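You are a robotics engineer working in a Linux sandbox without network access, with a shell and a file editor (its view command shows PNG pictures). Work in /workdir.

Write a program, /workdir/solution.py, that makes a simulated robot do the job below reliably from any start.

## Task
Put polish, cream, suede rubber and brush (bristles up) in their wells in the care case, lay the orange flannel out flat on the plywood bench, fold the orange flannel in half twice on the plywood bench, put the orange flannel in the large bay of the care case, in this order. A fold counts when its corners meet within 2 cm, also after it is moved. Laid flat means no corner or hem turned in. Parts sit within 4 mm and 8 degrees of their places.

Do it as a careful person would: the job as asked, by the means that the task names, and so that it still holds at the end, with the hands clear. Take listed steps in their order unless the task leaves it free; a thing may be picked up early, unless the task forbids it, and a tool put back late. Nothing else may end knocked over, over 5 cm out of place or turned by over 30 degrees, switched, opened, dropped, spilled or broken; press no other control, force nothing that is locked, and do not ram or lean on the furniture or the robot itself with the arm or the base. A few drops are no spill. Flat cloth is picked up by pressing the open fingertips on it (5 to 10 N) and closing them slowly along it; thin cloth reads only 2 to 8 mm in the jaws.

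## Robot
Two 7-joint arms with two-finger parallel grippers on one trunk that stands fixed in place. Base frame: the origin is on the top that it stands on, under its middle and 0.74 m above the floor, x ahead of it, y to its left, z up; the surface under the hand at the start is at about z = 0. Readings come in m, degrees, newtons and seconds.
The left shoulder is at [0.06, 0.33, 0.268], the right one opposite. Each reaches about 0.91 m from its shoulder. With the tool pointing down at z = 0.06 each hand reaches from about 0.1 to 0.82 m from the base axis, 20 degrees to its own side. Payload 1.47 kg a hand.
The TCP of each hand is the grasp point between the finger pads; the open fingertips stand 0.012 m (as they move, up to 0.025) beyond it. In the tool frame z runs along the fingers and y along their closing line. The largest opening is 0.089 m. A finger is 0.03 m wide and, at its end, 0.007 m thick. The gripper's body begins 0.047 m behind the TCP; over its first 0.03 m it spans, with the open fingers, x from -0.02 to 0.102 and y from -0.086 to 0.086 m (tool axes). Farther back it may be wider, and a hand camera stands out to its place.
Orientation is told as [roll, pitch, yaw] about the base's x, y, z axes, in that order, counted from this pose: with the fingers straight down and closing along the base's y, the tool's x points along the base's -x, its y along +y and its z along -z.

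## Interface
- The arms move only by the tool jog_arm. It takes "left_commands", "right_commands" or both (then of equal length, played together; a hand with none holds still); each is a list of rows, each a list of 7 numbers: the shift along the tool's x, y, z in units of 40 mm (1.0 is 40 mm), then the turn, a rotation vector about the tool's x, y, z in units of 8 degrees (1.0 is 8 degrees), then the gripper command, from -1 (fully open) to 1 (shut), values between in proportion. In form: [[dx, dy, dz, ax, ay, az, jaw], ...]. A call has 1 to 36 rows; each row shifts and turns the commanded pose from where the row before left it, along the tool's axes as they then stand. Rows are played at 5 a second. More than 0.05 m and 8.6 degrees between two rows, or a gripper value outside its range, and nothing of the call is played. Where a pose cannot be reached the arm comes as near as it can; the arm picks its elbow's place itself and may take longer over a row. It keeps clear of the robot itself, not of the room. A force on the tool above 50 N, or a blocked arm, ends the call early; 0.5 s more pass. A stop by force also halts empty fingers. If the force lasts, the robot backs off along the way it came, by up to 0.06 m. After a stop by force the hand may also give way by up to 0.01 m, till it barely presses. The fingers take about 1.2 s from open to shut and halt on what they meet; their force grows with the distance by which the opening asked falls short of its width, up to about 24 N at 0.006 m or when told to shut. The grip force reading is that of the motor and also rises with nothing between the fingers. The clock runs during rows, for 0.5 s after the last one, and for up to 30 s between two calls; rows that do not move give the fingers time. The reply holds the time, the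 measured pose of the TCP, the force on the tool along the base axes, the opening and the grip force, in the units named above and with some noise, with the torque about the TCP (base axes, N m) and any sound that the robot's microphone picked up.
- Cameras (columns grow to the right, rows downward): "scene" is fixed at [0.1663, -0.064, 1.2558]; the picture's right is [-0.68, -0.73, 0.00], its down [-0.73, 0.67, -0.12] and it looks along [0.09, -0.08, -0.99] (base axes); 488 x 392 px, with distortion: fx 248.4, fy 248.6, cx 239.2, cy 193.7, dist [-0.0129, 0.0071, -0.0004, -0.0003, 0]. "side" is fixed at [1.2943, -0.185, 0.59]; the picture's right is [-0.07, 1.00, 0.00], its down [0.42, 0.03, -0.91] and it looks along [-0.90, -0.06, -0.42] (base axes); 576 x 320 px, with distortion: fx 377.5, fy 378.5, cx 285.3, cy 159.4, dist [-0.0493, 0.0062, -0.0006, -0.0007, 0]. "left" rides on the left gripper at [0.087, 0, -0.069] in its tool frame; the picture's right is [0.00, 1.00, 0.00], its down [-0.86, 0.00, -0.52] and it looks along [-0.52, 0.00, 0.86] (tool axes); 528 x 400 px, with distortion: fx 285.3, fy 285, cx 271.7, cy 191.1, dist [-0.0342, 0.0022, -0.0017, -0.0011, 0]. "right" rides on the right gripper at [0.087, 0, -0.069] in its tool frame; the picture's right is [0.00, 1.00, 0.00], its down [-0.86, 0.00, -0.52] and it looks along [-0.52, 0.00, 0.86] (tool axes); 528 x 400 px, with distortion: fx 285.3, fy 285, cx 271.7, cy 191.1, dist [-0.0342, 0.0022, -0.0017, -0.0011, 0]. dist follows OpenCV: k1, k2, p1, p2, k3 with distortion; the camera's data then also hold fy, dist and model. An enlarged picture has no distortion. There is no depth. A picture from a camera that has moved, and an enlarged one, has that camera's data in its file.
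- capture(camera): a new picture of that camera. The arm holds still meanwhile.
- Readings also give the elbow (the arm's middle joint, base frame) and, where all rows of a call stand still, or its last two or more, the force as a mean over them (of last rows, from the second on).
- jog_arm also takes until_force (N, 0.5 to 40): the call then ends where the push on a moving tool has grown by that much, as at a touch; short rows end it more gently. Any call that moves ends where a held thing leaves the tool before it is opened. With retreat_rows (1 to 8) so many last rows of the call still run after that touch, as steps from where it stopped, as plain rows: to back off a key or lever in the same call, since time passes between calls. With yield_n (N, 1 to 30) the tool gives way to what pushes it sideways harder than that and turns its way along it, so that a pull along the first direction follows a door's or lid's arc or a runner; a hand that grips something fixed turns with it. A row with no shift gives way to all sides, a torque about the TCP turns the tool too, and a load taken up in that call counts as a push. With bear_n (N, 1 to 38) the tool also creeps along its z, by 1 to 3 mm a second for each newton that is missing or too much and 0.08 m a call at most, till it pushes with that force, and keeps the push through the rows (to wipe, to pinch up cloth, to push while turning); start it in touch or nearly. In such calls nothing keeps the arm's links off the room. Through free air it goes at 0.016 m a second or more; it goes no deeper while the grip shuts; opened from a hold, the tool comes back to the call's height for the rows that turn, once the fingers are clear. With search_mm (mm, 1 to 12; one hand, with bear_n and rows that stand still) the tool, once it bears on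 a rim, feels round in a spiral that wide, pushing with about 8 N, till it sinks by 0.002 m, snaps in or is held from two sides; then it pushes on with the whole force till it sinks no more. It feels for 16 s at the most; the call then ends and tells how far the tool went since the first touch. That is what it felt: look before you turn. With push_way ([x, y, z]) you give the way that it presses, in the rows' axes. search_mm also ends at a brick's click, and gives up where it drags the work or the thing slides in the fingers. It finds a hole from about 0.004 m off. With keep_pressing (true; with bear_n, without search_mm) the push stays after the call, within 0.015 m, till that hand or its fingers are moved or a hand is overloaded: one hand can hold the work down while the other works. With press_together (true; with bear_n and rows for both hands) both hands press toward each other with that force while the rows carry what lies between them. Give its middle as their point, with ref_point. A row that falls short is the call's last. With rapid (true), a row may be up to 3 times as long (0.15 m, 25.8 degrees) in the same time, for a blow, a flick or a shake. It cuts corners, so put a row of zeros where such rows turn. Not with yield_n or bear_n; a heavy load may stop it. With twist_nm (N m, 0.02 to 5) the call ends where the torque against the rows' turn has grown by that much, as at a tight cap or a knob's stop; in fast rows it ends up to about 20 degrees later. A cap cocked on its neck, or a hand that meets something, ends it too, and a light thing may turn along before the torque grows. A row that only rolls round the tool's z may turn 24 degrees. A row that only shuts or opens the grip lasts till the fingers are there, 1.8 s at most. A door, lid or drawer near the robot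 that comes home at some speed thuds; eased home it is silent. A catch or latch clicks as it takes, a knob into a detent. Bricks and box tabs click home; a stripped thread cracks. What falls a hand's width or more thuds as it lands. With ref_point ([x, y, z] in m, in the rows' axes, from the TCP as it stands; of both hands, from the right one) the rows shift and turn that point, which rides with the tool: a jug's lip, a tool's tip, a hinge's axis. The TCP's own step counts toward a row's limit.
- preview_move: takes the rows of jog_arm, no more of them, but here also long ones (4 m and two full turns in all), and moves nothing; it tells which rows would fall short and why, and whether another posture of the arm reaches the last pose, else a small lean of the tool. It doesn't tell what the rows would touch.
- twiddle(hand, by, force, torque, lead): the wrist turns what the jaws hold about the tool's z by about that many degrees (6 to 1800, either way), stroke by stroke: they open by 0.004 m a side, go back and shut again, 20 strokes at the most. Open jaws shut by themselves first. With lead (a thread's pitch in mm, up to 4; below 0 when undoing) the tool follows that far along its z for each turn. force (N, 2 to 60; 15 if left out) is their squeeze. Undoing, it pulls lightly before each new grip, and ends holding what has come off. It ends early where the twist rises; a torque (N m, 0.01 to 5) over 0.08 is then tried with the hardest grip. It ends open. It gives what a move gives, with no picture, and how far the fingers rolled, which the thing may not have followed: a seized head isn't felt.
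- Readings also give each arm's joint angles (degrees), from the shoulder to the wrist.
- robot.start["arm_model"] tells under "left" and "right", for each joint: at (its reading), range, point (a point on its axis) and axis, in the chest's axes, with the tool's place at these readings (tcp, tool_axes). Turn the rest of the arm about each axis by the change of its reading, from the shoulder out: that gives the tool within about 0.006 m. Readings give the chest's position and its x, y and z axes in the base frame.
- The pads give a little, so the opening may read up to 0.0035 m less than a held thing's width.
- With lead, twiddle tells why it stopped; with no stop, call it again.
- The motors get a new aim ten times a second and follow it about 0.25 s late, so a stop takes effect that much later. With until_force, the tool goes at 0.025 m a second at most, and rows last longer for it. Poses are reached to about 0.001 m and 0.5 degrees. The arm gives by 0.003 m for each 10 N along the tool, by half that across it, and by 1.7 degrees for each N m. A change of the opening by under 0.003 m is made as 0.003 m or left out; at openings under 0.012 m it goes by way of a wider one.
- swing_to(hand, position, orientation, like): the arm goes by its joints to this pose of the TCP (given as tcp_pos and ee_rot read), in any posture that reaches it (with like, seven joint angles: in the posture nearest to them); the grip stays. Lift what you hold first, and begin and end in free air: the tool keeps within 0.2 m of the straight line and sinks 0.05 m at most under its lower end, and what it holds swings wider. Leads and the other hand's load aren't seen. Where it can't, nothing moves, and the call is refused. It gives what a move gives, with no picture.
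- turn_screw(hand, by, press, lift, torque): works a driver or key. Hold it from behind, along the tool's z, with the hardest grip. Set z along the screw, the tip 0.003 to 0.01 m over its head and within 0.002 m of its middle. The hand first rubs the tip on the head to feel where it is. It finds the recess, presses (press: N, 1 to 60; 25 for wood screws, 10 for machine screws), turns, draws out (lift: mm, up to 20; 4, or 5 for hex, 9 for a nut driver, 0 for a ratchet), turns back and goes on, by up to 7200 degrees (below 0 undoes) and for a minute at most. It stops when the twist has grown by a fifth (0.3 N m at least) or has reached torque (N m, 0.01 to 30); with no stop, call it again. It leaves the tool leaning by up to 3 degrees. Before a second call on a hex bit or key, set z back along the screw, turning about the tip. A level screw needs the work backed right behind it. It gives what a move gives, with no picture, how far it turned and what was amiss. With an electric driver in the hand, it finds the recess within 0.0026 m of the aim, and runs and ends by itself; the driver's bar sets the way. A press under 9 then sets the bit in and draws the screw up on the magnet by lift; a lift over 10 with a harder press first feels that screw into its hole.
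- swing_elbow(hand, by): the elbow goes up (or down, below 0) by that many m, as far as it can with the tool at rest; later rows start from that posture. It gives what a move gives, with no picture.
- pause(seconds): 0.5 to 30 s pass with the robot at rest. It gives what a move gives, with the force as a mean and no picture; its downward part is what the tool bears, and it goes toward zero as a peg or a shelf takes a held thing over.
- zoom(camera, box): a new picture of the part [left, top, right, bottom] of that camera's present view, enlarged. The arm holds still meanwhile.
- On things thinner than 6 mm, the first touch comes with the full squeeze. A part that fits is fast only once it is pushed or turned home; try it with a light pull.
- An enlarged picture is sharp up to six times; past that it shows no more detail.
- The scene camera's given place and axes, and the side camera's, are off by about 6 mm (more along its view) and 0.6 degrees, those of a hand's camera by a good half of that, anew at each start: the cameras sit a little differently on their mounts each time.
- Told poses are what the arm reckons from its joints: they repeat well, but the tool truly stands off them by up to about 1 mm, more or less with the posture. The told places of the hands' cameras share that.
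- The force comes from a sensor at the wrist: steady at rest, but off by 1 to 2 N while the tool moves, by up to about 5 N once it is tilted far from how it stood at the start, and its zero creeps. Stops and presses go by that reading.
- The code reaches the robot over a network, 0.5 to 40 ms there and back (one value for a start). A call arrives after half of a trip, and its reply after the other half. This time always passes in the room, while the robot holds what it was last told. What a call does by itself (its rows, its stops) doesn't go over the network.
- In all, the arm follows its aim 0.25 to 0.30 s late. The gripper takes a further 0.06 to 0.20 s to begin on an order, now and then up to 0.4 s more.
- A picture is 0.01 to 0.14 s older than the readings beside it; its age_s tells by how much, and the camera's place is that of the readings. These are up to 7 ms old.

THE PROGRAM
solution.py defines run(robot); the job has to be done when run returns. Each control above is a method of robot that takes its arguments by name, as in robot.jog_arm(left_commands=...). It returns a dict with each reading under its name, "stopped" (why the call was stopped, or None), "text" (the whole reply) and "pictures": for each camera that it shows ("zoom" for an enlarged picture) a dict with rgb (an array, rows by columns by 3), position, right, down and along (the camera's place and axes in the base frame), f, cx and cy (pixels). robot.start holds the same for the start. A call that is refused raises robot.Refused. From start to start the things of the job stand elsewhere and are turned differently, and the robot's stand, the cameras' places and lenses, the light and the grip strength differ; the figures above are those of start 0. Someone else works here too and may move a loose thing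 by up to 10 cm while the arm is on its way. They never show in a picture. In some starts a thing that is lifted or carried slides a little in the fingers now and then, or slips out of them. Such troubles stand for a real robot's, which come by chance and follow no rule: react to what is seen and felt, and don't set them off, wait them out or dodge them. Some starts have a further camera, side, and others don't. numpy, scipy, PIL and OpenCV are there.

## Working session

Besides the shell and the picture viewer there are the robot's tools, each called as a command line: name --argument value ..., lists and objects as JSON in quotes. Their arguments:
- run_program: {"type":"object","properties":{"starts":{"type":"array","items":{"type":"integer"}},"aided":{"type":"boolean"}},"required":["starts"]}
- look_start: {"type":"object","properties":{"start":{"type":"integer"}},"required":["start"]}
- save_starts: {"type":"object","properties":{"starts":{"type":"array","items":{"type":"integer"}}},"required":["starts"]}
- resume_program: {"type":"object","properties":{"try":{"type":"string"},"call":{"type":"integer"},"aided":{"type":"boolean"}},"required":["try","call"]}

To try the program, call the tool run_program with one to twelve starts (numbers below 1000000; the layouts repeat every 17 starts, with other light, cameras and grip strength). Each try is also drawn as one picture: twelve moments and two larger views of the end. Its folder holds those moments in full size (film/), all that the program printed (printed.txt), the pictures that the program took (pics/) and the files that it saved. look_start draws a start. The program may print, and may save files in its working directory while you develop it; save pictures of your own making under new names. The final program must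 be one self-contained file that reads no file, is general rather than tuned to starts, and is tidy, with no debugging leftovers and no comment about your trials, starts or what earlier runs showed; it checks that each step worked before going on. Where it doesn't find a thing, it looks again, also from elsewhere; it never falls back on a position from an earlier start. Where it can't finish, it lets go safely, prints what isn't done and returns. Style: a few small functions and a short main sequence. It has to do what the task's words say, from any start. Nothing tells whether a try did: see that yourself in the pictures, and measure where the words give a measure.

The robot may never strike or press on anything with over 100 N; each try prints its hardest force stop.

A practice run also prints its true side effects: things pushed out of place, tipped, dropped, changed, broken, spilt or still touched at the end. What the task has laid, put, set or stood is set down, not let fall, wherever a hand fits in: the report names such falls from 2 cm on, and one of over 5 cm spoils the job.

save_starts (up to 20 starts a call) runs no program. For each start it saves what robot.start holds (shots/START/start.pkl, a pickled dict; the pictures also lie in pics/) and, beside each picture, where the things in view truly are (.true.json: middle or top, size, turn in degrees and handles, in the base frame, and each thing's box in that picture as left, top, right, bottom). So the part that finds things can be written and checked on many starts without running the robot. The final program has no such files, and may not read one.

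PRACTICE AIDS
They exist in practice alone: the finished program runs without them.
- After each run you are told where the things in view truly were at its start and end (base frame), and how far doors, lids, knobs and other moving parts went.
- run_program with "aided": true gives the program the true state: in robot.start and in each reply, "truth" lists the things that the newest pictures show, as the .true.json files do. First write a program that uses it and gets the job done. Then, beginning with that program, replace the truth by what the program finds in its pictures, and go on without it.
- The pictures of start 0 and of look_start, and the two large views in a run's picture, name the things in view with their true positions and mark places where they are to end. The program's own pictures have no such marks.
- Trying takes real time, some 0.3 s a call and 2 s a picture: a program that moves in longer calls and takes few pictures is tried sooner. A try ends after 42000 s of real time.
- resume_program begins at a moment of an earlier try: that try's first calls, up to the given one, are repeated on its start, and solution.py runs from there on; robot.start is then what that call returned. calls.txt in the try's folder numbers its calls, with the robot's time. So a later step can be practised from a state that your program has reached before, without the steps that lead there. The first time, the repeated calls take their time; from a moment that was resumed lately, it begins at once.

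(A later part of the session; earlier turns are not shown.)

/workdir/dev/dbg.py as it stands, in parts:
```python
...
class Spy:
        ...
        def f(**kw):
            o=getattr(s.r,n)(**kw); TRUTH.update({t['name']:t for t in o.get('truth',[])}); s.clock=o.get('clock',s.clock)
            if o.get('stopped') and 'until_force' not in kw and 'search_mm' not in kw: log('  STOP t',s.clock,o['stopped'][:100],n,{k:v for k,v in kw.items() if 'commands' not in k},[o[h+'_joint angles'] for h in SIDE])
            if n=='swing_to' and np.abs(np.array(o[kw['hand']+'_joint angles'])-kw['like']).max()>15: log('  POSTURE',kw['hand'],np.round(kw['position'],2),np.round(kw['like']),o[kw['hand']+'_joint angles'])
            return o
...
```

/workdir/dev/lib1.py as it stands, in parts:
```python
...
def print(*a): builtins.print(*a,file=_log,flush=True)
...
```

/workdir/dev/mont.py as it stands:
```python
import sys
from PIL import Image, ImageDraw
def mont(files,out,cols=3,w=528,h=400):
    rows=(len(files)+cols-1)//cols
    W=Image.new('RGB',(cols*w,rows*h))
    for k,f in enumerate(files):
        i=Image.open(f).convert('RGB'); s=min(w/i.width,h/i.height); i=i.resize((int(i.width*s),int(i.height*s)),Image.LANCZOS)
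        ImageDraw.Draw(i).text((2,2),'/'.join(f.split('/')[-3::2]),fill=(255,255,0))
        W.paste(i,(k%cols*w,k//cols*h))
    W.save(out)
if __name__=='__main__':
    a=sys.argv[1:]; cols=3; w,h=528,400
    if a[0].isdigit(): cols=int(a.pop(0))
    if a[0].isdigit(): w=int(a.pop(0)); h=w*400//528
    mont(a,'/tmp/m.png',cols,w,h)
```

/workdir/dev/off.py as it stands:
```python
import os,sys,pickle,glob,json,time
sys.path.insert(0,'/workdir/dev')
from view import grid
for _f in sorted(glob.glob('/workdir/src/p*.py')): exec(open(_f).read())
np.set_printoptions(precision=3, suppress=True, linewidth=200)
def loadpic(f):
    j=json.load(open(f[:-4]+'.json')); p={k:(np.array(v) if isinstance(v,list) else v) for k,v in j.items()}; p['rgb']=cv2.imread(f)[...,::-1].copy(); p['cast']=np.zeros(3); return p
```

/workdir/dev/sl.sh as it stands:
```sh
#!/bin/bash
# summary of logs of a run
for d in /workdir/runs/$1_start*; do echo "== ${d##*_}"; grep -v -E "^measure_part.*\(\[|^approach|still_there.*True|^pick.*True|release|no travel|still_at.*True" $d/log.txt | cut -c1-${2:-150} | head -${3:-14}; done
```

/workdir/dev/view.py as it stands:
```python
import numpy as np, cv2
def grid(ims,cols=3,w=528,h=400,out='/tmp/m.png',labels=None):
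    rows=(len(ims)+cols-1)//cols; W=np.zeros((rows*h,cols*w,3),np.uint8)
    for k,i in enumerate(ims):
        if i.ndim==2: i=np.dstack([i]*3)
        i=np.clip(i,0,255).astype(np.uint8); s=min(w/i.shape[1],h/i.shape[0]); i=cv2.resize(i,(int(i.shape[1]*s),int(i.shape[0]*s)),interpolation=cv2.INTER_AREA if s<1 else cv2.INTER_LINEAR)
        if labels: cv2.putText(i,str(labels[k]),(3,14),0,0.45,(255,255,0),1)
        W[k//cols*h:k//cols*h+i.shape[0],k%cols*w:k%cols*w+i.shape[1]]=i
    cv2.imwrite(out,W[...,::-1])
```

run_program --starts '[1,2,4,5,7]' --aided true

```text
start 1: the program ran to its end; ended at 306 s after 270 calls; force stops 0; side effects: none; picture: runs/017_start1/film.png
truly, at the start (base frame, m): red polish tin middle [0.222, -0.365, 0.025], turned 90.0 degrees; blue cream jar middle [0.134, -0.107, 0.021], turned 119.0 degrees; shoe brush middle [0.153, -0.213, 0.026], turned 161.0 degrees; grey suede rubber middle [0.153, 0.005, 0.012], turned 36.0 degrees; orange flannel middle [0.257, 0.154, 0.018], its own corners [[0.348, 0.184, 0.013], [0.241, 0.222, 0.001], [0.165, 0.089, 0.001], [0.339, 0.09, 0.002]], 26% lying open; plywood bench top [0.152, -0.26, 0.0], turned 90.0 degrees; large bay of the care case top [0.392, -0.282, 0.017], turned 90.0 degrees; wooden care case middle [0.392, -0.21, 0.027], turned 90.0 degrees; care kit board middle [0.337, -0.21, 0.006], turned 90.0 degrees
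truly, at the end (base frame, m): red polish tin middle [0.452, -0.143, 0.03], turned 44.0 degrees; blue cream jar middle [0.453, -0.077, 0.038], turned 114.0 degrees; shoe brush middle [0.384, -0.11, 0.033], turned -90.0 degrees; grey suede rubber middle [0.321, -0.111, 0.029], turned 91.0 degrees; orange flannel middle [0.257, 0.154, 0.018], its own corners [[0.348, 0.184, 0.013], [0.241, 0.222, 0.001], [0.165, 0.089, 0.001], [0.339, 0.09, 0.002]], 26% lying open; plywood bench top [0.152, -0.26, 0.0], turned 90.0 degrees; large bay of the care case top [0.392, -0.283, 0.017], turned 90.0 degrees; near heel margin middle [0.166, 0.623, 0.186], turned to 77.1 degrees (shut 0.0, open 80.0); near waist margin middle [0.17, 0.676, 0.186], turned to 75.9 degrees (shut 0.0, open 80.0); far heel margin middle [0.108, 0.623, 0.186], turned to 74.5 degrees (shut 0.0, open 80.0); near ball margin middle [0.176, 0.729, 0.187], turned to 77.9 degrees (shut 0.0, open 80.0); far waist margin middle [0.104, 0.676, 0.186], turned to 74.1 degrees (shut 0.0, open 80.0); far ball margin middle [0.1, 0.729, 0.186], turned to 76.6 degrees (shut 0.0, open 80.0)
truly, parts that move: near heel margin turns from 0 (shut) to 80 (open) degrees: 77.1 at the start, 77.1 to 77.1 on the way, 77.1 at the end; near waist margin turns from 0 (shut) to 80 (open) degrees: 75.9 at the start, 75.9 to 75.9 on the way, 75.9 at the end; far heel margin turns from 0 (shut) to 80 (open) degrees: 74.5 at the start, 74.5 to 74.5 on the way, 74.5 at the end; near ball margin turns from 0 (shut) to 80 (open) degrees: 77.9 at the start, 77.9 to 77.9 on the way, 77.9 at the end; far waist margin turns from 0 (shut) to 80 (open) degrees: 74.1 at the start, 74.1 to 74.1 on the way, 74.1 at the end; far ball margin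 turns from 0 (shut) to 80 (open) degrees: 76.6 at the start, 76.6 to 76.6 on the way, 76.6 at the end

start 2: the program ran to its end; ended at 553 s after 456 calls; force stops 0; side effects: none; picture: runs/017_start2/film.png
truly, at the start (base frame, m): red polish tin middle [0.222, -0.315, 0.025], turned 90.0 degrees; blue cream jar middle [0.214, 0.078, 0.021], turned -174.0 degrees; shoe brush middle [0.222, -0.195, 0.028], turned 90.0 degrees; grey suede rubber middle [0.129, -0.071, 0.012], turned 142.0 degrees; orange flannel middle [0.283, 0.155, 0.016], its own corners [[0.351, 0.185, 0.001], [0.253, 0.227, 0.002], [0.185, 0.129, 0.01], [0.363, 0.089, 0.006]], 30% lying open; plywood bench top [0.152, -0.21, 0.0], turned 90.0 degrees; large bay of the care case top [0.392, -0.233, 0.017], turned 90.0 degrees; wooden care case middle [0.392, -0.16, 0.027], turned 90.0 degrees; care kit board middle [0.337, -0.16, 0.006], turned 90.0 degrees
truly, at the end (base frame, m): red polish tin middle [0.478, -0.161, 0.041], turned -9.0 degrees; blue cream jar middle [0.214, 0.078, 0.021], turned -174.0 degrees; shoe brush middle [0.222, -0.195, 0.028], turned 90.0 degrees; grey suede rubber middle [0.129, -0.071, 0.012], turned 142.0 degrees; orange flannel middle [0.284, 0.156, 0.015], its own corners [[0.352, 0.187, 0.001], [0.253, 0.227, 0.002], [0.185, 0.128, 0.011], [0.362, 0.09, 0.001]], 29% lying open; plywood bench top [0.152, -0.21, 0.0], turned 90.0 degrees; large bay of the care case top [0.376, -0.009, 0.017], turned -38.0 degrees; wooden care case middle [0.433, -0.054, 0.027], turned -38.0 degrees; care kit board middle [0.337, -0.16, 0.006], turned 90.0 degrees

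start 4: the program ran to its end; ended at 303 s after 245 calls; force stops 0; side effects: none; picture: runs/017_start4/film.png
truly, at the start (base frame, m): red polish tin middle [0.222, -0.315, 0.025], turned 90.0 degrees; blue cream jar middle [0.148, 0.053, 0.021], turned -117.0 degrees; shoe brush middle [0.222, -0.195, 0.028], turned 90.0 degrees; grey suede rubber middle [0.155, -0.044, 0.021], turned 163.0 degrees; orange flannel middle [0.32, 0.152, 0.016], its own corners [[0.392, 0.196, 0.001], [0.285, 0.228, 0.002], [0.223, 0.127, 0.023], [0.443, 0.113, 0.003]], 33% lying open; plywood bench top [0.152, -0.21, 0.0], turned 90.0 degrees; large bay of the care case top [0.392, -0.232, 0.017], turned 90.0 degrees; wooden care case middle [0.392, -0.16, 0.027], turned 90.0 degrees; care kit board middle [0.337, -0.16, 0.006], turned 90.0 degrees
truly, at the end (base frame, m): red polish tin middle [0.452, -0.091, 0.03], turned 106.0 degrees; blue cream jar middle [0.452, -0.026, 0.038], turned -116.0 degrees; shoe brush middle [0.384, -0.06, 0.033], turned 90.0 degrees; grey suede rubber middle [0.321, -0.061, 0.029], turned -90.0 degrees; orange flannel middle [0.32, 0.152, 0.016], its own corners [[0.392, 0.196, 0.001], [0.285, 0.228, 0.002], [0.223, 0.127, 0.023], [0.443, 0.113, 0.003]], 33% lying open; plywood bench top [0.152, -0.21, 0.0], turned 90.0 degrees; large bay of the care case top [0.392, -0.233, 0.017], turned 90.0 degrees; near heel margin middle [0.166, 0.673, 0.186], turned to 77.1 degrees (shut 0.0, open 80.0); near waist margin middle [0.17, 0.726, 0.186], turned to 75.9 degrees (shut 0.0, open 80.0); far heel margin middle [0.108, 0.673, 0.186], turned to 74.5 degrees (shut 0.0, open 80.0); near ball margin middle [0.176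, 0.779, 0.187], turned to 77.9 degrees (shut 0.0, open 80.0); far waist margin middle [0.104, 0.726, 0.186], turned to 74.1 degrees (shut 0.0, open 80.0); far ball margin middle [0.1, 0.779, 0.186], turned to 76.6 degrees (shut 0.0, open 80.0)
truly, parts that move: near heel margin turns from 0 (shut) to 80 (open) degrees: 77.1 at the start, 77.1 to 77.1 on the way, 77.1 at the end; near waist margin turns from 0 (shut) to 80 (open) degrees: 75.9 at the start, 75.9 to 75.9 on the way, 75.9 at the end; far heel margin turns from 0 (shut) to 80 (open) degrees: 74.5 at the start, 74.5 to 74.5 on the way, 74.5 at the end; near ball margin turns from 0 (shut) to 80 (open) degrees: 77.9 at the start, 77.9 to 77.9 on the way, 77.9 at the end; far waist margin turns from 0 (shut) to 80 (open) degrees: 74.1 at the start, 74.1 to 74.1 on the way, 74.1 at the end; far ball margin turns from 0 (shut) to 80 (open) degrees: 76.6 at the start, 76.6 to 76.6 on the way, 76.6 at the end

start 5: the program ran to its end; ended at 313 s after 247 calls; force stops 0; side effects: none; picture: runs/017_start5/film.png
truly, at the start (base frame, m): red polish tin middle [0.222, -0.315, 0.025], turned 90.0 degrees; blue cream jar middle [0.188, -0.003, 0.033], turned -89.0 degrees; shoe brush middle [0.222, -0.195, 0.028], turned 90.0 degrees; grey suede rubber middle [0.152, -0.08, 0.02], turned -146.0 degrees; orange flannel middle [0.249, 0.14, 0.021], its own corners [[0.339, 0.163, 0.001], [0.253, 0.209, 0.002], [0.144, 0.153, 0.001], [0.285, 0.056, 0.004]], 27% lying open; plywood bench top [0.152, -0.21, 0.0], turned 90.0 degrees; large bay of the care case top [0.392, -0.232, 0.017], turned 90.0 degrees; wooden care case middle [0.392, -0.16, 0.027], turned 90.0 degrees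; care kit board middle [0.337, -0.16, 0.006], turned 90.0 degrees
truly, at the end (base frame, m): red polish tin middle [0.453, -0.093, 0.03], turned 106.0 degrees; blue cream jar middle [0.452, -0.027, 0.038], turned -90.0 degrees; shoe brush middle [0.384, -0.061, 0.033], turned 90.0 degrees; grey suede rubber middle [0.322, -0.062, 0.029], turned -90.0 degrees; orange flannel middle [0.249, 0.14, 0.021], its own corners [[0.339, 0.163, 0.001], [0.253, 0.209, 0.002], [0.144, 0.153, 0.001], [0.285, 0.056, 0.004]], 27% lying open; plywood bench top [0.152, -0.21, 0.0], turned 90.0 degrees; large bay of the care case top [0.393, -0.233, 0.017], turned 90.0 degrees; near heel margin middle [0.166, 0.673, 0.186], turned to 77.1 degrees (shut 0.0, open 80.0); near waist margin middle [0.17, 0.726, 0.186], turned to 75.9 degrees (shut 0.0, open 80.0); far heel margin middle [0.108, 0.673, 0.186], turned to 74.5 degrees (shut 0.0, open 80.0); near ball margin middle [0.176, 0.779, 0.187], turned to 77.9 degrees (shut 0.0, open 80.0); far waist margin middle [0.104, 0.726, 0.186], turned to 74.1 degrees (shut 0.0, open 80.0); far ball margin middle [0.1, 0.779, 0.186], turned to 76.6 degrees (shut 0.0, open 80.0)
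truly, parts that move: near heel margin turns from 0 (shut) to 80 (open) degrees: 77.1 at the start, 77.1 to 77.1 on the way, 77.1 at the end; near waist margin turns from 0 (shut) to 80 (open) degrees: 75.9 at the start, 75.9 to 75.9 on the way, 75.9 at the end; far heel margin turns from 0 (shut) to 80 (open) degrees: 74.5 at the start, 74.5 to 74.5 on the way, 74.5 at the end; near ball margin turns from 0 (shut) to 80 (open) degrees: 77.9 at the start, 77.9 to 77.9 on the way, 77.9 at the end; far waist margin turns from 0 (shut) to 80 (open) degrees: 74.1 at the start, 74.1 to 74.1 on the way, 74.1 at the end; far ball margin turns from 0 (shut) to 80 (open) degrees: 76.6 at the start, 76.6 to 76.6 on the way, 76.6 at the end

start 7: the program ran to its end; ended at 310 s after 249 calls; force stops 0; side effects: none; picture: runs/017_start7/film.png
truly, at the start (base frame, m): red polish tin middle [0.272, -0.365, 0.025], turned 90.0 degrees; blue cream jar middle [0.171, -0.126, 0.02], turned -86.0 degrees; shoe brush middle [0.272, -0.245, 0.028], turned 90.0 degrees; grey suede rubber middle [0.237, 0.026, 0.012], turned 2.0 degrees; orange flannel middle [0.413, 0.148, 0.016], its own corners [[0.505, 0.155, 0.012], [0.412, 0.21, 0.001], [0.284, 0.132, 0.005], [0.447, 0.062, 0.001]], 31% lying open; plywood bench top [0.202, -0.26, 0.0], turned 90.0 degrees; large bay of the care case top [0.442, -0.282, 0.017], turned 90.0 degrees; wooden care case middle [0.442, -0.21, 0.027], turned 90.0 degrees; care kit board middle [0.387, -0.21, 0.006], turned 90.0 degrees
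truly, at the end (base frame, m): red polish tin middle [0.502, -0.143, 0.03], turned 106.0 degrees; blue cream jar middle [0.502, -0.077, 0.038], turned -91.0 degrees; shoe brush middle [0.434, -0.11, 0.033], turned 90.0 degrees; grey suede rubber middle [0.371, -0.11, 0.029], turned 90.0 degrees; orange flannel middle [0.413, 0.148, 0.016], its own corners [[0.505, 0.155, 0.012], [0.412, 0.21, 0.001], [0.284, 0.132, 0.005], [0.447, 0.062, 0.001]], 31% lying open; plywood bench top [0.202, -0.26, 0.0], turned 90.0 degrees; large bay of the care case top [0.442, -0.283, 0.017], turned 90.0 degrees
```

```bash
cd /workdir; dev/sl.sh 017 200
```

```text
== start1
  POSTURE right [ 0.45 -0.15  0.17] [ 21.  -1.   0. 126.   8.  58.  57.] [5.4, -0.7, 16.0, 126.4, 8.6, 58.4, 56.7]
  no outline brush 1
still_there t=210 False
DONE [ 0.3918 -0.1103  0.2055]
== start2
  feel [  1.1   1.4 -10. ] 
  no outline polish 1
  no outline polish 2
measure_part t=155 ('polish', None)
case_still_at t=190 (np.False_, None)
  POSTURE right [ 0.41 -0.11  0.14] [ 48.  -1.   0. 139. -47.  51. 121.] [32.5, -1.3, 15.2, 139.4, -47.2, 51.3, 121.3]
case_still_at t=221 (np.False_, None)
  POSTURE right [ 0.41 -0.11  0.14] [ 47.  -2.   0. 140. -47.  51. 121.] [32.3, -1.5, 15.1, 139.4, -46.7, 51.3, 120.4]
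case_still_at t=255 (np.False_, None)
case_still_at t=298 (np.False_, None)
case_still_at t=335 (np.False_, None)
case_still_at t=366 (np.False_, None)
case_still_at t=397 (np.False_, None)
case_still_at t=428 (np.False_, None)
== start4
  STOP t 217.3 stopped in row 6 (left hand): the held thing left the tool; the commanded pose is now the measured o jog_arm {} [[60.2, 29.4, -1.8, 98.6, 1.4, 52.0, 17.5], [-58.6, -8.2, -1.0, 130.7, 0.
DONE [ 0.3917 -0.0607  0.1291]
== start5
  STOP t 207.0 stopped in row 7 (left hand): the held thing left the tool; the commanded pose is now the measured o jog_arm {} [[61.2, 23.5, -3.3, 107.9, 2.1, 48.4, 28.2], [-56.4, -8.0, -3.3, 130.4, -
  feel [-0.2  0.  -6.8] 
  SHORT t 299.4 left [ 0.3839 -0.0606  0.0929 89.8     0.1    -0.0003  0.0399] [-0.0017  0.0014 -0.005   0.5    -0.      0.0009  0.    ] [53.4, 17.6, -3.2, 119.2, 1.3, 43.2, -40.2] [0.1, 0.5, -0.3] 
DONE [ 0.3923 -0.0607  0.0881]
== start7
DONE [ 0.4417 -0.1107 -0.1369]
```

```bash
cd /workdir; cut -c1-140 runs/017_start2/log.txt | head -24; python - <<'E'
exec(open('/workdir/dev/off.py').read())
F=sorted(glob.glob('/workdir/runs/017_start2/pics/*.png')); print([f.split('/')[-1][:-4] for f in F][18:50])
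E
grep -n -E "capture|zoom" runs/017_start2/calls.txt | sed -n '22,42p' | cut -d: -f2 | tr '\n' ';'
```

```text
measure_part t=56 ('polish', ([0.222, -0.315, 0.024], 0, [0.4, -0.1, -0.5, 0]))
measure_part t=71 ('cream', ([0.214, 0.076, 0.021], 92, [-0.4, -2.1, 0.3, 89]))
measure_part t=85 ('rubber', ([0.129, -0.071, 0.012], 0, [0.3, 0.3, 0.0, 0]))
  no travel t 93.9 {'left': [0.23, -0.2, 0.17, 140.0, 5.14, 6.13]}
  no travel t 93.9 {'left': [0.21, -0.2, 0.17, 0.0, -0.0, -8.0]}
measure_part t=102 ('brush', ([0.222, -0.195, 0.028], 0, [0.3, 0.1, 0.0, 0]))
  no travel t 110.8 {'left': [0.22, -0.32, 0.12, 84.24, -0.0, -0.0]}
  no travel t 110.8 {'left': [0.22, -0.32, 0.12, 129.24, -0.0, -0.0]}
  no travel t 110.8 {'left': [0.22, -0.32, 0.12, 219.24, -0.0, -0.0]}
  no travel t 110.8 {'left': [0.22, -0.32, 0.12, 174.24, -0.0, -0.0]}
  no travel t 110.8 {'left': [0.22, -0.32, 0.12, -50.76, -0.0, -0.0]}
  no travel t 110.8 {'left': [0.22, -0.32, 0.12, 61.74, -0.0, -0.0]}
  no travel t 110.8 {'left': [0.22, -0.32, 0.12, 241.74, -0.0, -0.0]}
  no travel t 110.8 {'left': [0.22, -0.32, 0.12, 106.74, -0.0, -0.0]}
  no travel t 110.8 {'left': [0.22, -0.32, 0.12, 39.24, -0.0, -0.0]}
  no travel t 110.8 {'left': [0.22, -0.32, 0.12, 151.74, -0.0, -0.0]}
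  no travel t 110.8 {'left': [0.22, -0.32, 0.12, 196.74, -0.0, -0.0]}
approach t=116 left [0.22, -0.32, 0.05, 241.74, -12.33, 6.63] [263. -14.   2.] of 20
still_there t=116 True
pick t=121 (True, 0.0536)
case_still_at t=125 (np.True_, np.True_)
  feel [  1.1   1.4 -10. ] 
  release at [ 0.4543 -0.0936  0.0539] [-4.5  0.8  5.9] 0.0531
  no outline polish 1
['055_zoom', '059_zoom', '061_zoom', '065_left', '069_zoom', '073_zoom', '077_zoom', '081_left', '085_zoom', '089_zoom', '097_zoom', '100_zoom', '118_left', '125_left', '137_zoom', '140_zoom', '142_left', '144_left', '148_zoom', '153_zoom', '155_zoom', '157_zoom', '160_zoom', '165_right', '171_right', '183_zoom', '187_zoom', '191_zoom', '193_zoom', '198_right', '204_right', '216_zoom']
67 88.2 s capture;71 90.5 s zoom;74 93.9 s zoom;79 101.5 s zoom;82 105.3 s zoom;88 115.6 s capture;93 124.6 s capture;104 153.5 s zoom;106 155.4 s zoom;108 156.5 s capture;110 160.8 s capture;114 162.8 s zoom;118 169.1 s zoom;120 170.8 s zoom;122 173.5 s zoom;124 175.4 s zoom;129 182.5 s capture;134 189.7 s capture;145 202.6 s zoom;149 205.1 s zoom;152 207.8 s zoom;
```

```bash
cd /workdir; python dev/mont.py 3 480 runs/017_start2/pics/{125_left,137_zoom,144_left,160_zoom}.png $(ls runs/017_start2/film/*scene* runs/017_start2/film/* 2>/dev/null | sed -n '1p;12p'); sed -n 93,104p runs/017_start2/calls.txt; ls runs/017_start2/film; sed -n 24,30p runs/017_start2/log.txt | cut -c1-150
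```

```text
93 124.6 s capture
94 126.5 s jog_arm
95 128.0 s jog_arm
96 145.8 s jog_arm
97 147.6 s jog_arm
98 148.7 s jog_arm
99 150.2 s pause
100 151.3 s jog_arm
101 152.2 s swing_to
102 152.2 s preview_move
103 153.5 s jog_arm
104 153.5 s zoom
00_0s.png
01_23s.png
02_47s.png
03_75s.png
04_101s.png
05_146s.png
06_186s.png
07_231s.png
08_292s.png
09_364s.png
10_449s.png
11_553s.png
  no outline polish 1
  no outline polish 2
measure_part t=155 ('polish', None)
measure_part t=171 ('polish', ([0.475, -0.161, 0.04], 0, [-1.4, -0.9, -1.5, 0]))
approach t=182 right [0.47, -0.16, 0.06, -229.02, -0.0, 0.0] [-218.    0.   -0.] of 20
still_there t=182 True
pick t=188 (True, 0.0541)
```

View /tmp/m.png

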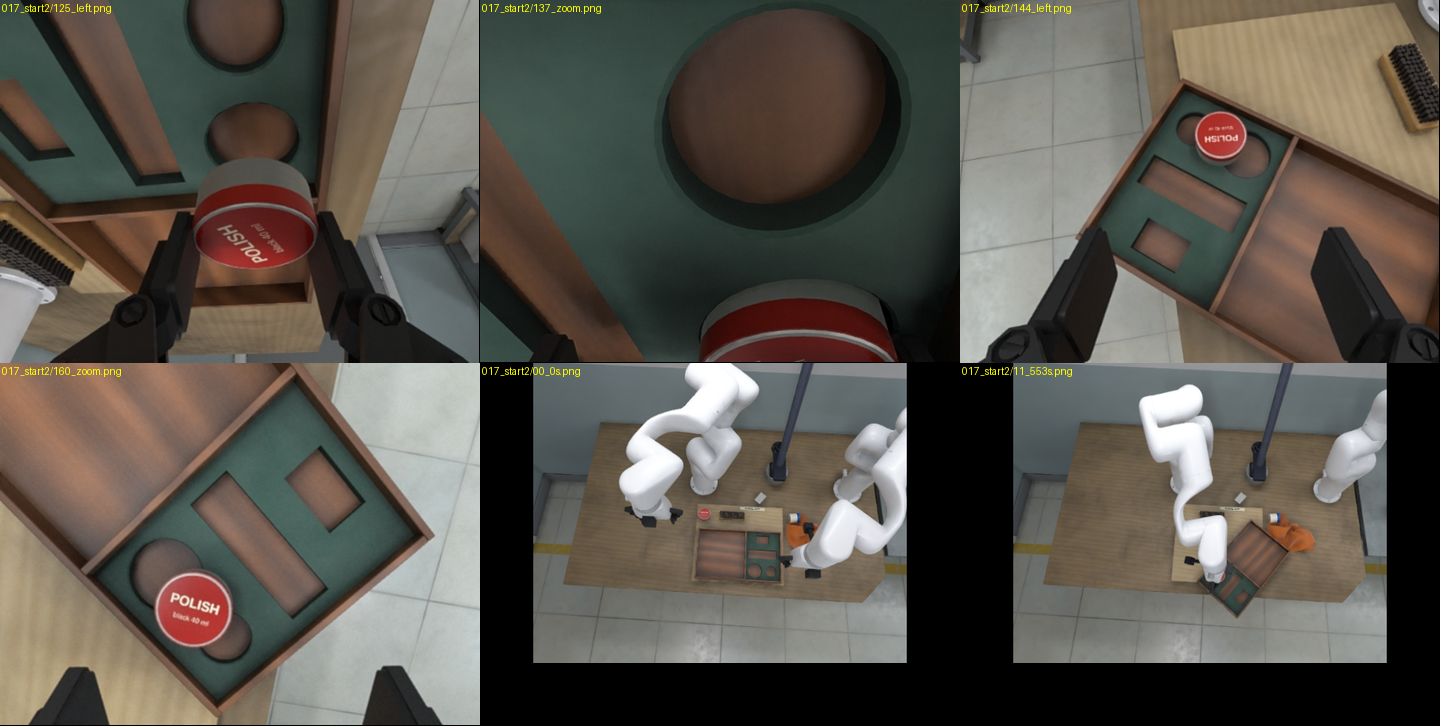

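```bash
cd /workdir; ls; ls src dev runs; wc -l src/*.py; cat src/p1.py
```

```text
dev
pics
runs
shots
solution.py
src
start0
dev:
cl.py
dbg.py
e1.py
e2.py
e3.py
e4.py
e5.py
e6.py
e7.py
ed.py
fv.py
kin.py
ld.py
lib0.py
lib1.py
model.py
mont.py
off.py
see.py
sl.sh
tp.py
view.py
x1.py
x2.py
x3.py
x4.py

runs:
002_start0
003_start0
004_start0
004_start1
004_start2
004_start3
004_start4
004_start5
005_start1
005_start3
006_start0
007_start1
007_start11
007_start6
008_start0
009_start11
009_start6
009_start8
010_start0
010_start1
010_start11
010_start12
010_start13
010_start15
010_start16
010_start2
010_start4
010_start6
010_start7
010_start8
011_start11
011_start15
012_start0
012_start1
012_start12
012_start6
013_start6
014_start0
014_start1
014_start12
014_start13
014_start2
014_start6
015_start1
015_start16
015_start2
015_start4
015_start5
015_start7
016_start16
017_start1
017_start2
017_start4
017_start5
017_start7

src:
p1.py
p2.py
p3.py
p4.py
  286 src/p1.py
  111 src/p2.py
  282 src/p3.py
  212 src/p4.py
  891 total
"""Packs the boot-care case: the four parts into their wells, then the flannel is laid flat,
folded twice and put in the large bay.

A pose is [x, y, z, yaw, lean about x, lean about y, jaw opening] in metres and degrees.
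Its yaw is not wrapped, so it also tells how far the wrist is wound.
"""
import itertools

import cv2
import numpy as np
from scipy import ndimage
from scipy.optimize import least_squares
from scipy.spatial.transform import Rotation

SIDE = {"left": 1, "right": -1}
OPEN = 0.0887
UP = np.array([0.0, 0.0, 1.0])
FINGERS_DOWN = np.diag([-1.0, 1.0, -1.0])


class Unfinished(Exception):
    """A step could not be done."""


# ---------------------------------------------------------------- geometry

def norm(v):
    return np.linalg.norm(v, axis=-1)


def unit(v):
    return np.asarray(v, float) / np.maximum(norm(v), 1e-12)[..., None]


def heading(degrees):
    a = np.radians(degrees)
    return np.stack([np.cos(a), np.sin(a), 0 * a], -1)


def bearing(v):
    return np.degrees(np.arctan2(v[1], v[0]))


def wrap(angle, period=360):
    return (angle + period / 2) % period - period / 2


def turn(vector):
    """Rotation matrix of a rotation vector in degrees."""
    return cv2.Rodrigues(np.radians(np.array(vector, float)))[0]


def pose(xyz, yaw, jaw=OPEN, lean=0, toward=0):
    """The fingers point `lean` degrees off the vertical, toward that bearing."""
    return np.array([*xyz, yaw, *(lean * heading(toward - 90))[:2], jaw], float)


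def axes(p):
    return turn([p[4], p[5], 0]) @ turn(p[3] * UP) @ FINGERS_DOWN


def pose_of(xyz, tool, jaw):
    hinge = np.cross(-UP, tool[:, 2])
    lean = unit(hinge) * np.degrees(np.arctan2(norm(hinge), -tool[2, 2]))
    return np.array([*xyz, bearing(turn(-lean) @ -tool[:, 0]), *lean[:2], jaw])


def shifted(p, by):
    return np.r_[p[:3] + by, p[3:]]


def drawn_back(p, by):
    return shifted(p, -by * axes(p)[:, 2])


def with_jaw(p, jaw):
    return np.r_[p[:6], jaw]


def tip_length(jaw):
    """How far the fingertips stand beyond the TCP."""
    return np.interp(jaw, [0, .018, .036, .053, .071, OPEN], [.0248, .0256, .0249, .0226, .0189, .0124])


# ---------------------------------------------------------------- room for the arms

UPPER_ARM, FOREARM = 0.2977, 0.3512
JOINT_LIMITS = np.array([[-120, -38, -175, 10, -150, 18, -168], [120, 110, 175, 168, 150, 170, 168]])  # off the wall
HAND_BALLS = np.array([
    [0, 0, .005, .022], [0, .035, -.04, .035], [0, -.035, -.04, .035], [0, .015, -.09, .045],
    [0, -.015, -.09, .045], [.091, 0, -.083, .024], [.055, 0, -.11, .015], [-.04, 0, -.103, .028],
    [0, 0, -.15, .045], [0, 0, -.2, .045], [0, 0, -.255, .058]])
POST_BALLS = np.array([[x, y, z, radius]
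                       for x, y, radius, top in ((.06, .33, .06, .3), (.06, -.33, .06, .3), (0, 0, .055, .7))
                       for z in np.arange(.02, top, .04)])


def posture(hand, p):
    """The joint angles for a pose with the elbow straight up, and the places of wrist, elbow and shoulder."""
    side, tool = SIDE[hand], axes(p)
    shoulder, along = np.array([0.06, 0.33 * side, 0.268]), tool[:, 2]
    heel = p[:3] - 0.247 * along
    forearm = unit((heel - shoulder) * [1, 1, 0]) - 0.5 * UP
    for _ in range(5):
        out = unit(forearm - forearm @ along * along)
        wrist = heel - 0.076 * out
        span, u = norm(wrist - shoulder), unit(wrist - shoulder)
        v = unit(UP - u[2] * u)
        foot = np.clip((UPPER_ARM**2 + span**2 - FOREARM**2) / (2 * span), -UPPER_ARM, UPPER_ARM)
        upper = foot * u + np.sqrt(UPPER_ARM**2 - foot**2) * v
        line = unit(wrist - shoulder - upper)
        forearm = unit(line + 0.226 * (line @ v * u - line @ u * v))
    outward, across = heading(bearing(u)), heading(bearing(u) + 90)
    guess = p[3] - bearing(heel - shoulder) - 180 * side
    joints = [-side * bearing(u), bearing([upper[2], upper @ outward]) - 10.2, 0,
              22.95 + np.degrees(np.arccos(np.clip(unit(upper) @ line, -1, 1))),
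              side * bearing([along @ np.cross(across, forearm), -along @ across]),
              np.degrees(np.arccos(forearm @ along)), side * (guess + wrap(bearing(out @ tool) - guess))]
    return np.array(joints), wrist, shoulder + upper, shoulder


def arm_balls(hand, p):
    """Balls (x, y, z, radius) that cover hand and arm, and the margin to the arm's own limits."""
    joints, wrist, elbow, shoulder = posture(hand, p)
    arm = np.r_[np.linspace(wrist, elbow, 5), np.linspace(elbow, shoulder, 4)[1:]]
    balls = np.r_[np.c_[p[:3] + HAND_BALLS[:, :3] @ axes(p).T, HAND_BALLS[:, 3]], np.c_[arm, [0.06] * 8]]
    slack = min((joints - JOINT_LIMITS[0]).min(), (JOINT_LIMITS[1] - joints).min())
    return balls, min(0.002 * slack, 0.642 - norm(wrist - shoulder))


def gap(a, b):
    return (norm(a[:, None, :3] - b[None, :, :3]) - a[:, None, 3] - b[None, :, 3]).min()


def room(poses):
    """Smallest margin (m) of these hands' poses to joint limits, posts, bench and each other."""
    margins, bodies = [], []
    for hand, p in poses.items():
        balls, margin = arm_balls(hand, p)
        bodies.append(balls)
        margins += [margin, gap(balls[:-6], POST_BALLS), (balls[3:, 2] - balls[3:, 3]).min()]
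    return min(margins + [gap(a, b) for a, b in itertools.combinations(bodies, 2)])


def way_room(way, parts=3):
    """The same along the straight lines between each hand's poses."""
    paths = {hand: np.concatenate([np.linspace(a, b, parts + 1)[1:] for a, b in zip(poses, poses[1:])])
             for hand, poses in way.items()}
    return min(room(dict(zip(paths, poses))) for poses in zip(*paths.values()))


def wrist_yaws(hand, yaw, period=180):
    """The yaws a whole number of periods from this one that the wrist may have."""
    first = (SIDE[hand] * yaw + 60) % period - 60
    return SIDE[hand] * np.arange(first, 400, period)


# ---------------------------------------------------------------- the arms

PARK = {"left": pose([0.42, 0.48, 0.22], 180), "right": pose([0.27, -0.69, 0.2], -220)}
TRAVEL_HEIGHT = 0.135


def lifted(p):
    return shifted(p, UP * max(0, TRAVEL_HEIGHT - p[2]))



def row(a, b):
    """The jog_arm row from pose a to pose b."""
    tool = axes(a)
    spin = Rotation.from_matrix(tool.T @ axes(b)).as_rotvec(degrees=True)
    return np.r_[tool.T @ (b[:3] - a[:3]) / 0.04, spin / 8, np.clip(1 - 2 * b[6] / OPEN, -1, 1)].tolist()


def commands(hands, path):
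    """The rows of each hand along a path of (step, hand, pose)."""
    return {hand + "_commands": [row(a, b) for a, b in zip(path[:, i], path[1:, i])] for i, hand in enumerate(hands)}


class Arms:
    """Moves the hands through absolute poses and takes their cameras' pictures."""

    def __init__(self, robot):
        self.robot, self.last, self.at = robot, robot.start, {}
        self.mount = {hand: np.zeros(6) for hand in SIDE}
        self.cast = {hand: np.zeros(3) for hand in SIDE}
        for hand in SIDE:
            self.at[hand] = self.measured(hand, min(OPEN, self.width(hand)))

    def measured(self, hand, jaw):
        tool = Rotation.from_euler("xyz", self.last[hand + "_ee_rot"], degrees=True).as_matrix()
        p = pose_of(self.last[hand + "_tcp_pos"], tool @ FINGERS_DOWN, jaw)
        p[3] += 360 * SIDE[hand] * round((self.last[hand + "_joint angles"][6] - posture(hand, p)[0][6]) / 360)
        return p

    def width(self, hand):
        return self.last[hand + "_grip_width"]

    def force(self, hand):
        return np.array(self.last[hand + "_ft_force"])

    def path(self, way, step, degrees):
        """Both hands' poses in even steps from where they are through the poses of the way."""
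        path = [np.array([self.at[hand] for hand in way])]
        for goal in np.stack([np.atleast_2d(poses) for poses in way.values()], 1):
            change = goal - path[-1]
            count = np.ceil(max(norm(change[:, :3]).max() / step, norm(change[:, 3:6]).max() / degrees, 1))
            path += list(np.linspace(path[-1], goal, int(count) + 1)[1:])
        return path

    def can_go(self, way):
        """Whether the robot itself finds every pose of the way in reach."""
        try:
            return "every row is in reach" in self.robot.preview_move(**commands(way, np.array(self.path(way, 1, 50))))
        except self.robot.Refused:
            return False

    def move(self, way, step=0.04, rest=0, **options):
        """Goes straight through the poses given for each hand. False if the robot stopped early."""
        path = self.path(way, step, 7.5)
        path = np.array(path + [path[-1]] * rest)
        for first in range(0, len(path) - 1, 36):
            piece = path[first:first + 37]
            self.last = self.robot.jog_arm(**commands(way, piece), **options)
            stopped = self.last["stopped"]
            if stopped:
                break
        if not (stopped or options) and any(norm(aim[:3] - self.last[hand + "_tcp_pos"]) > 0.003
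                                            for hand, aim in zip(way, piece[-1])):
            self.last = self.robot.pause(seconds=1.0)
        for hand, aim in zip(way, piece[-1]):
            self.at[hand] = self.measured(hand, aim[6])
        return not stopped

    def feel(self, hand, force, radius_mm):
        """Bears down on a rim and feels round for the hole."""
        p = self.at[hand]
        self.last = self.robot.jog_arm(**{hand + "_commands": [row(p, p)] * 3}, bear_n=force, search_mm=radius_mm,
                                       push_way=(-axes(p)[2]).tolist())
        self.at[hand] = self.measured(hand, p[6])

    def is_at(self, hand, p):
        return norm((self.at[hand] - p)[:3]) < 0.008 and norm((self.at[hand] - p)[3:6]) < 5

    def swing(self, hand, p):
        """Takes a hand through free air to a pose, with the elbow up. False if it does not get there."""
        if not self.is_at(hand, p):
            angles = Rotation.from_matrix(axes(p) @ FINGERS_DOWN).as_euler("xyz", degrees=True)
            try:
                self.last = self.robot.swing_to(hand=hand, position=p[:3].tolist(), orientation=angles.tolist(),
                                                like=posture(hand, p)[0].tolist())
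            except self.robot.Refused:
                return False
            self.at[hand] = self.measured(hand, self.at[hand][6])
        return self.is_at(hand, p)

    def travel(self, goals):
        """Takes hands up, across and down to these poses; a hand with no goal parks. False if they can't get there."""
        low = {hand: lifted(p) for hand, p in self.at.items() if p[2] < TRAVEL_HEIGHT - 0.01}
        if low and not self.move(low):
            return False
        above = [(hand, PARK[hand]) for hand in SIDE if hand not in goals] + [(h, lifted(p)) for h, p in goals.items()]
        for stops in [above] + [list(PARK.items()) + above] * (len(goals) == 2):
            if all(self.swing(hand, p) for hand, p in stops):
                rest = {hand: p for hand, p in goals.items() if p[2] < TRAVEL_HEIGHT or p[6] != self.at[hand][6]}
                return not rest or self.can_go(rest) and self.move(rest)
        return False

    def picture(self, hand, at=None, half=0.1):
        """A picture from a hand's camera, enlarged to `half` metres round the point `at` if given."""
        if at is None:
            picture = self.robot.capture(camera=hand)["pictures"][hand]
        else:
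            tool, whole = axes(self.at[hand]), self.robot.start["pictures"].get(hand)
            whole = whole or self.picture(hand)
            seen = (at - eye(self.at[hand])) @ tool @ EYE_AXES
            middle = whole["f"] * seen[:2] / seen[2] + [whole["cx"], whole["cy"]]
            size = np.array(whole["rgb"].shape[1::-1])
            reach = size / 2 * min(1, whole["f"] * half / seen[2] / (size[1] / 2))
            middle = np.clip(middle, reach, size - reach)
            box = np.r_[middle - reach, middle + reach].round().astype(int).tolist()
            picture = self.robot.zoom(camera=hand, box=box)["pictures"]["zoom"]
        return dict(remounted(picture, self.mount[hand]), cast=self.cast[hand])
```

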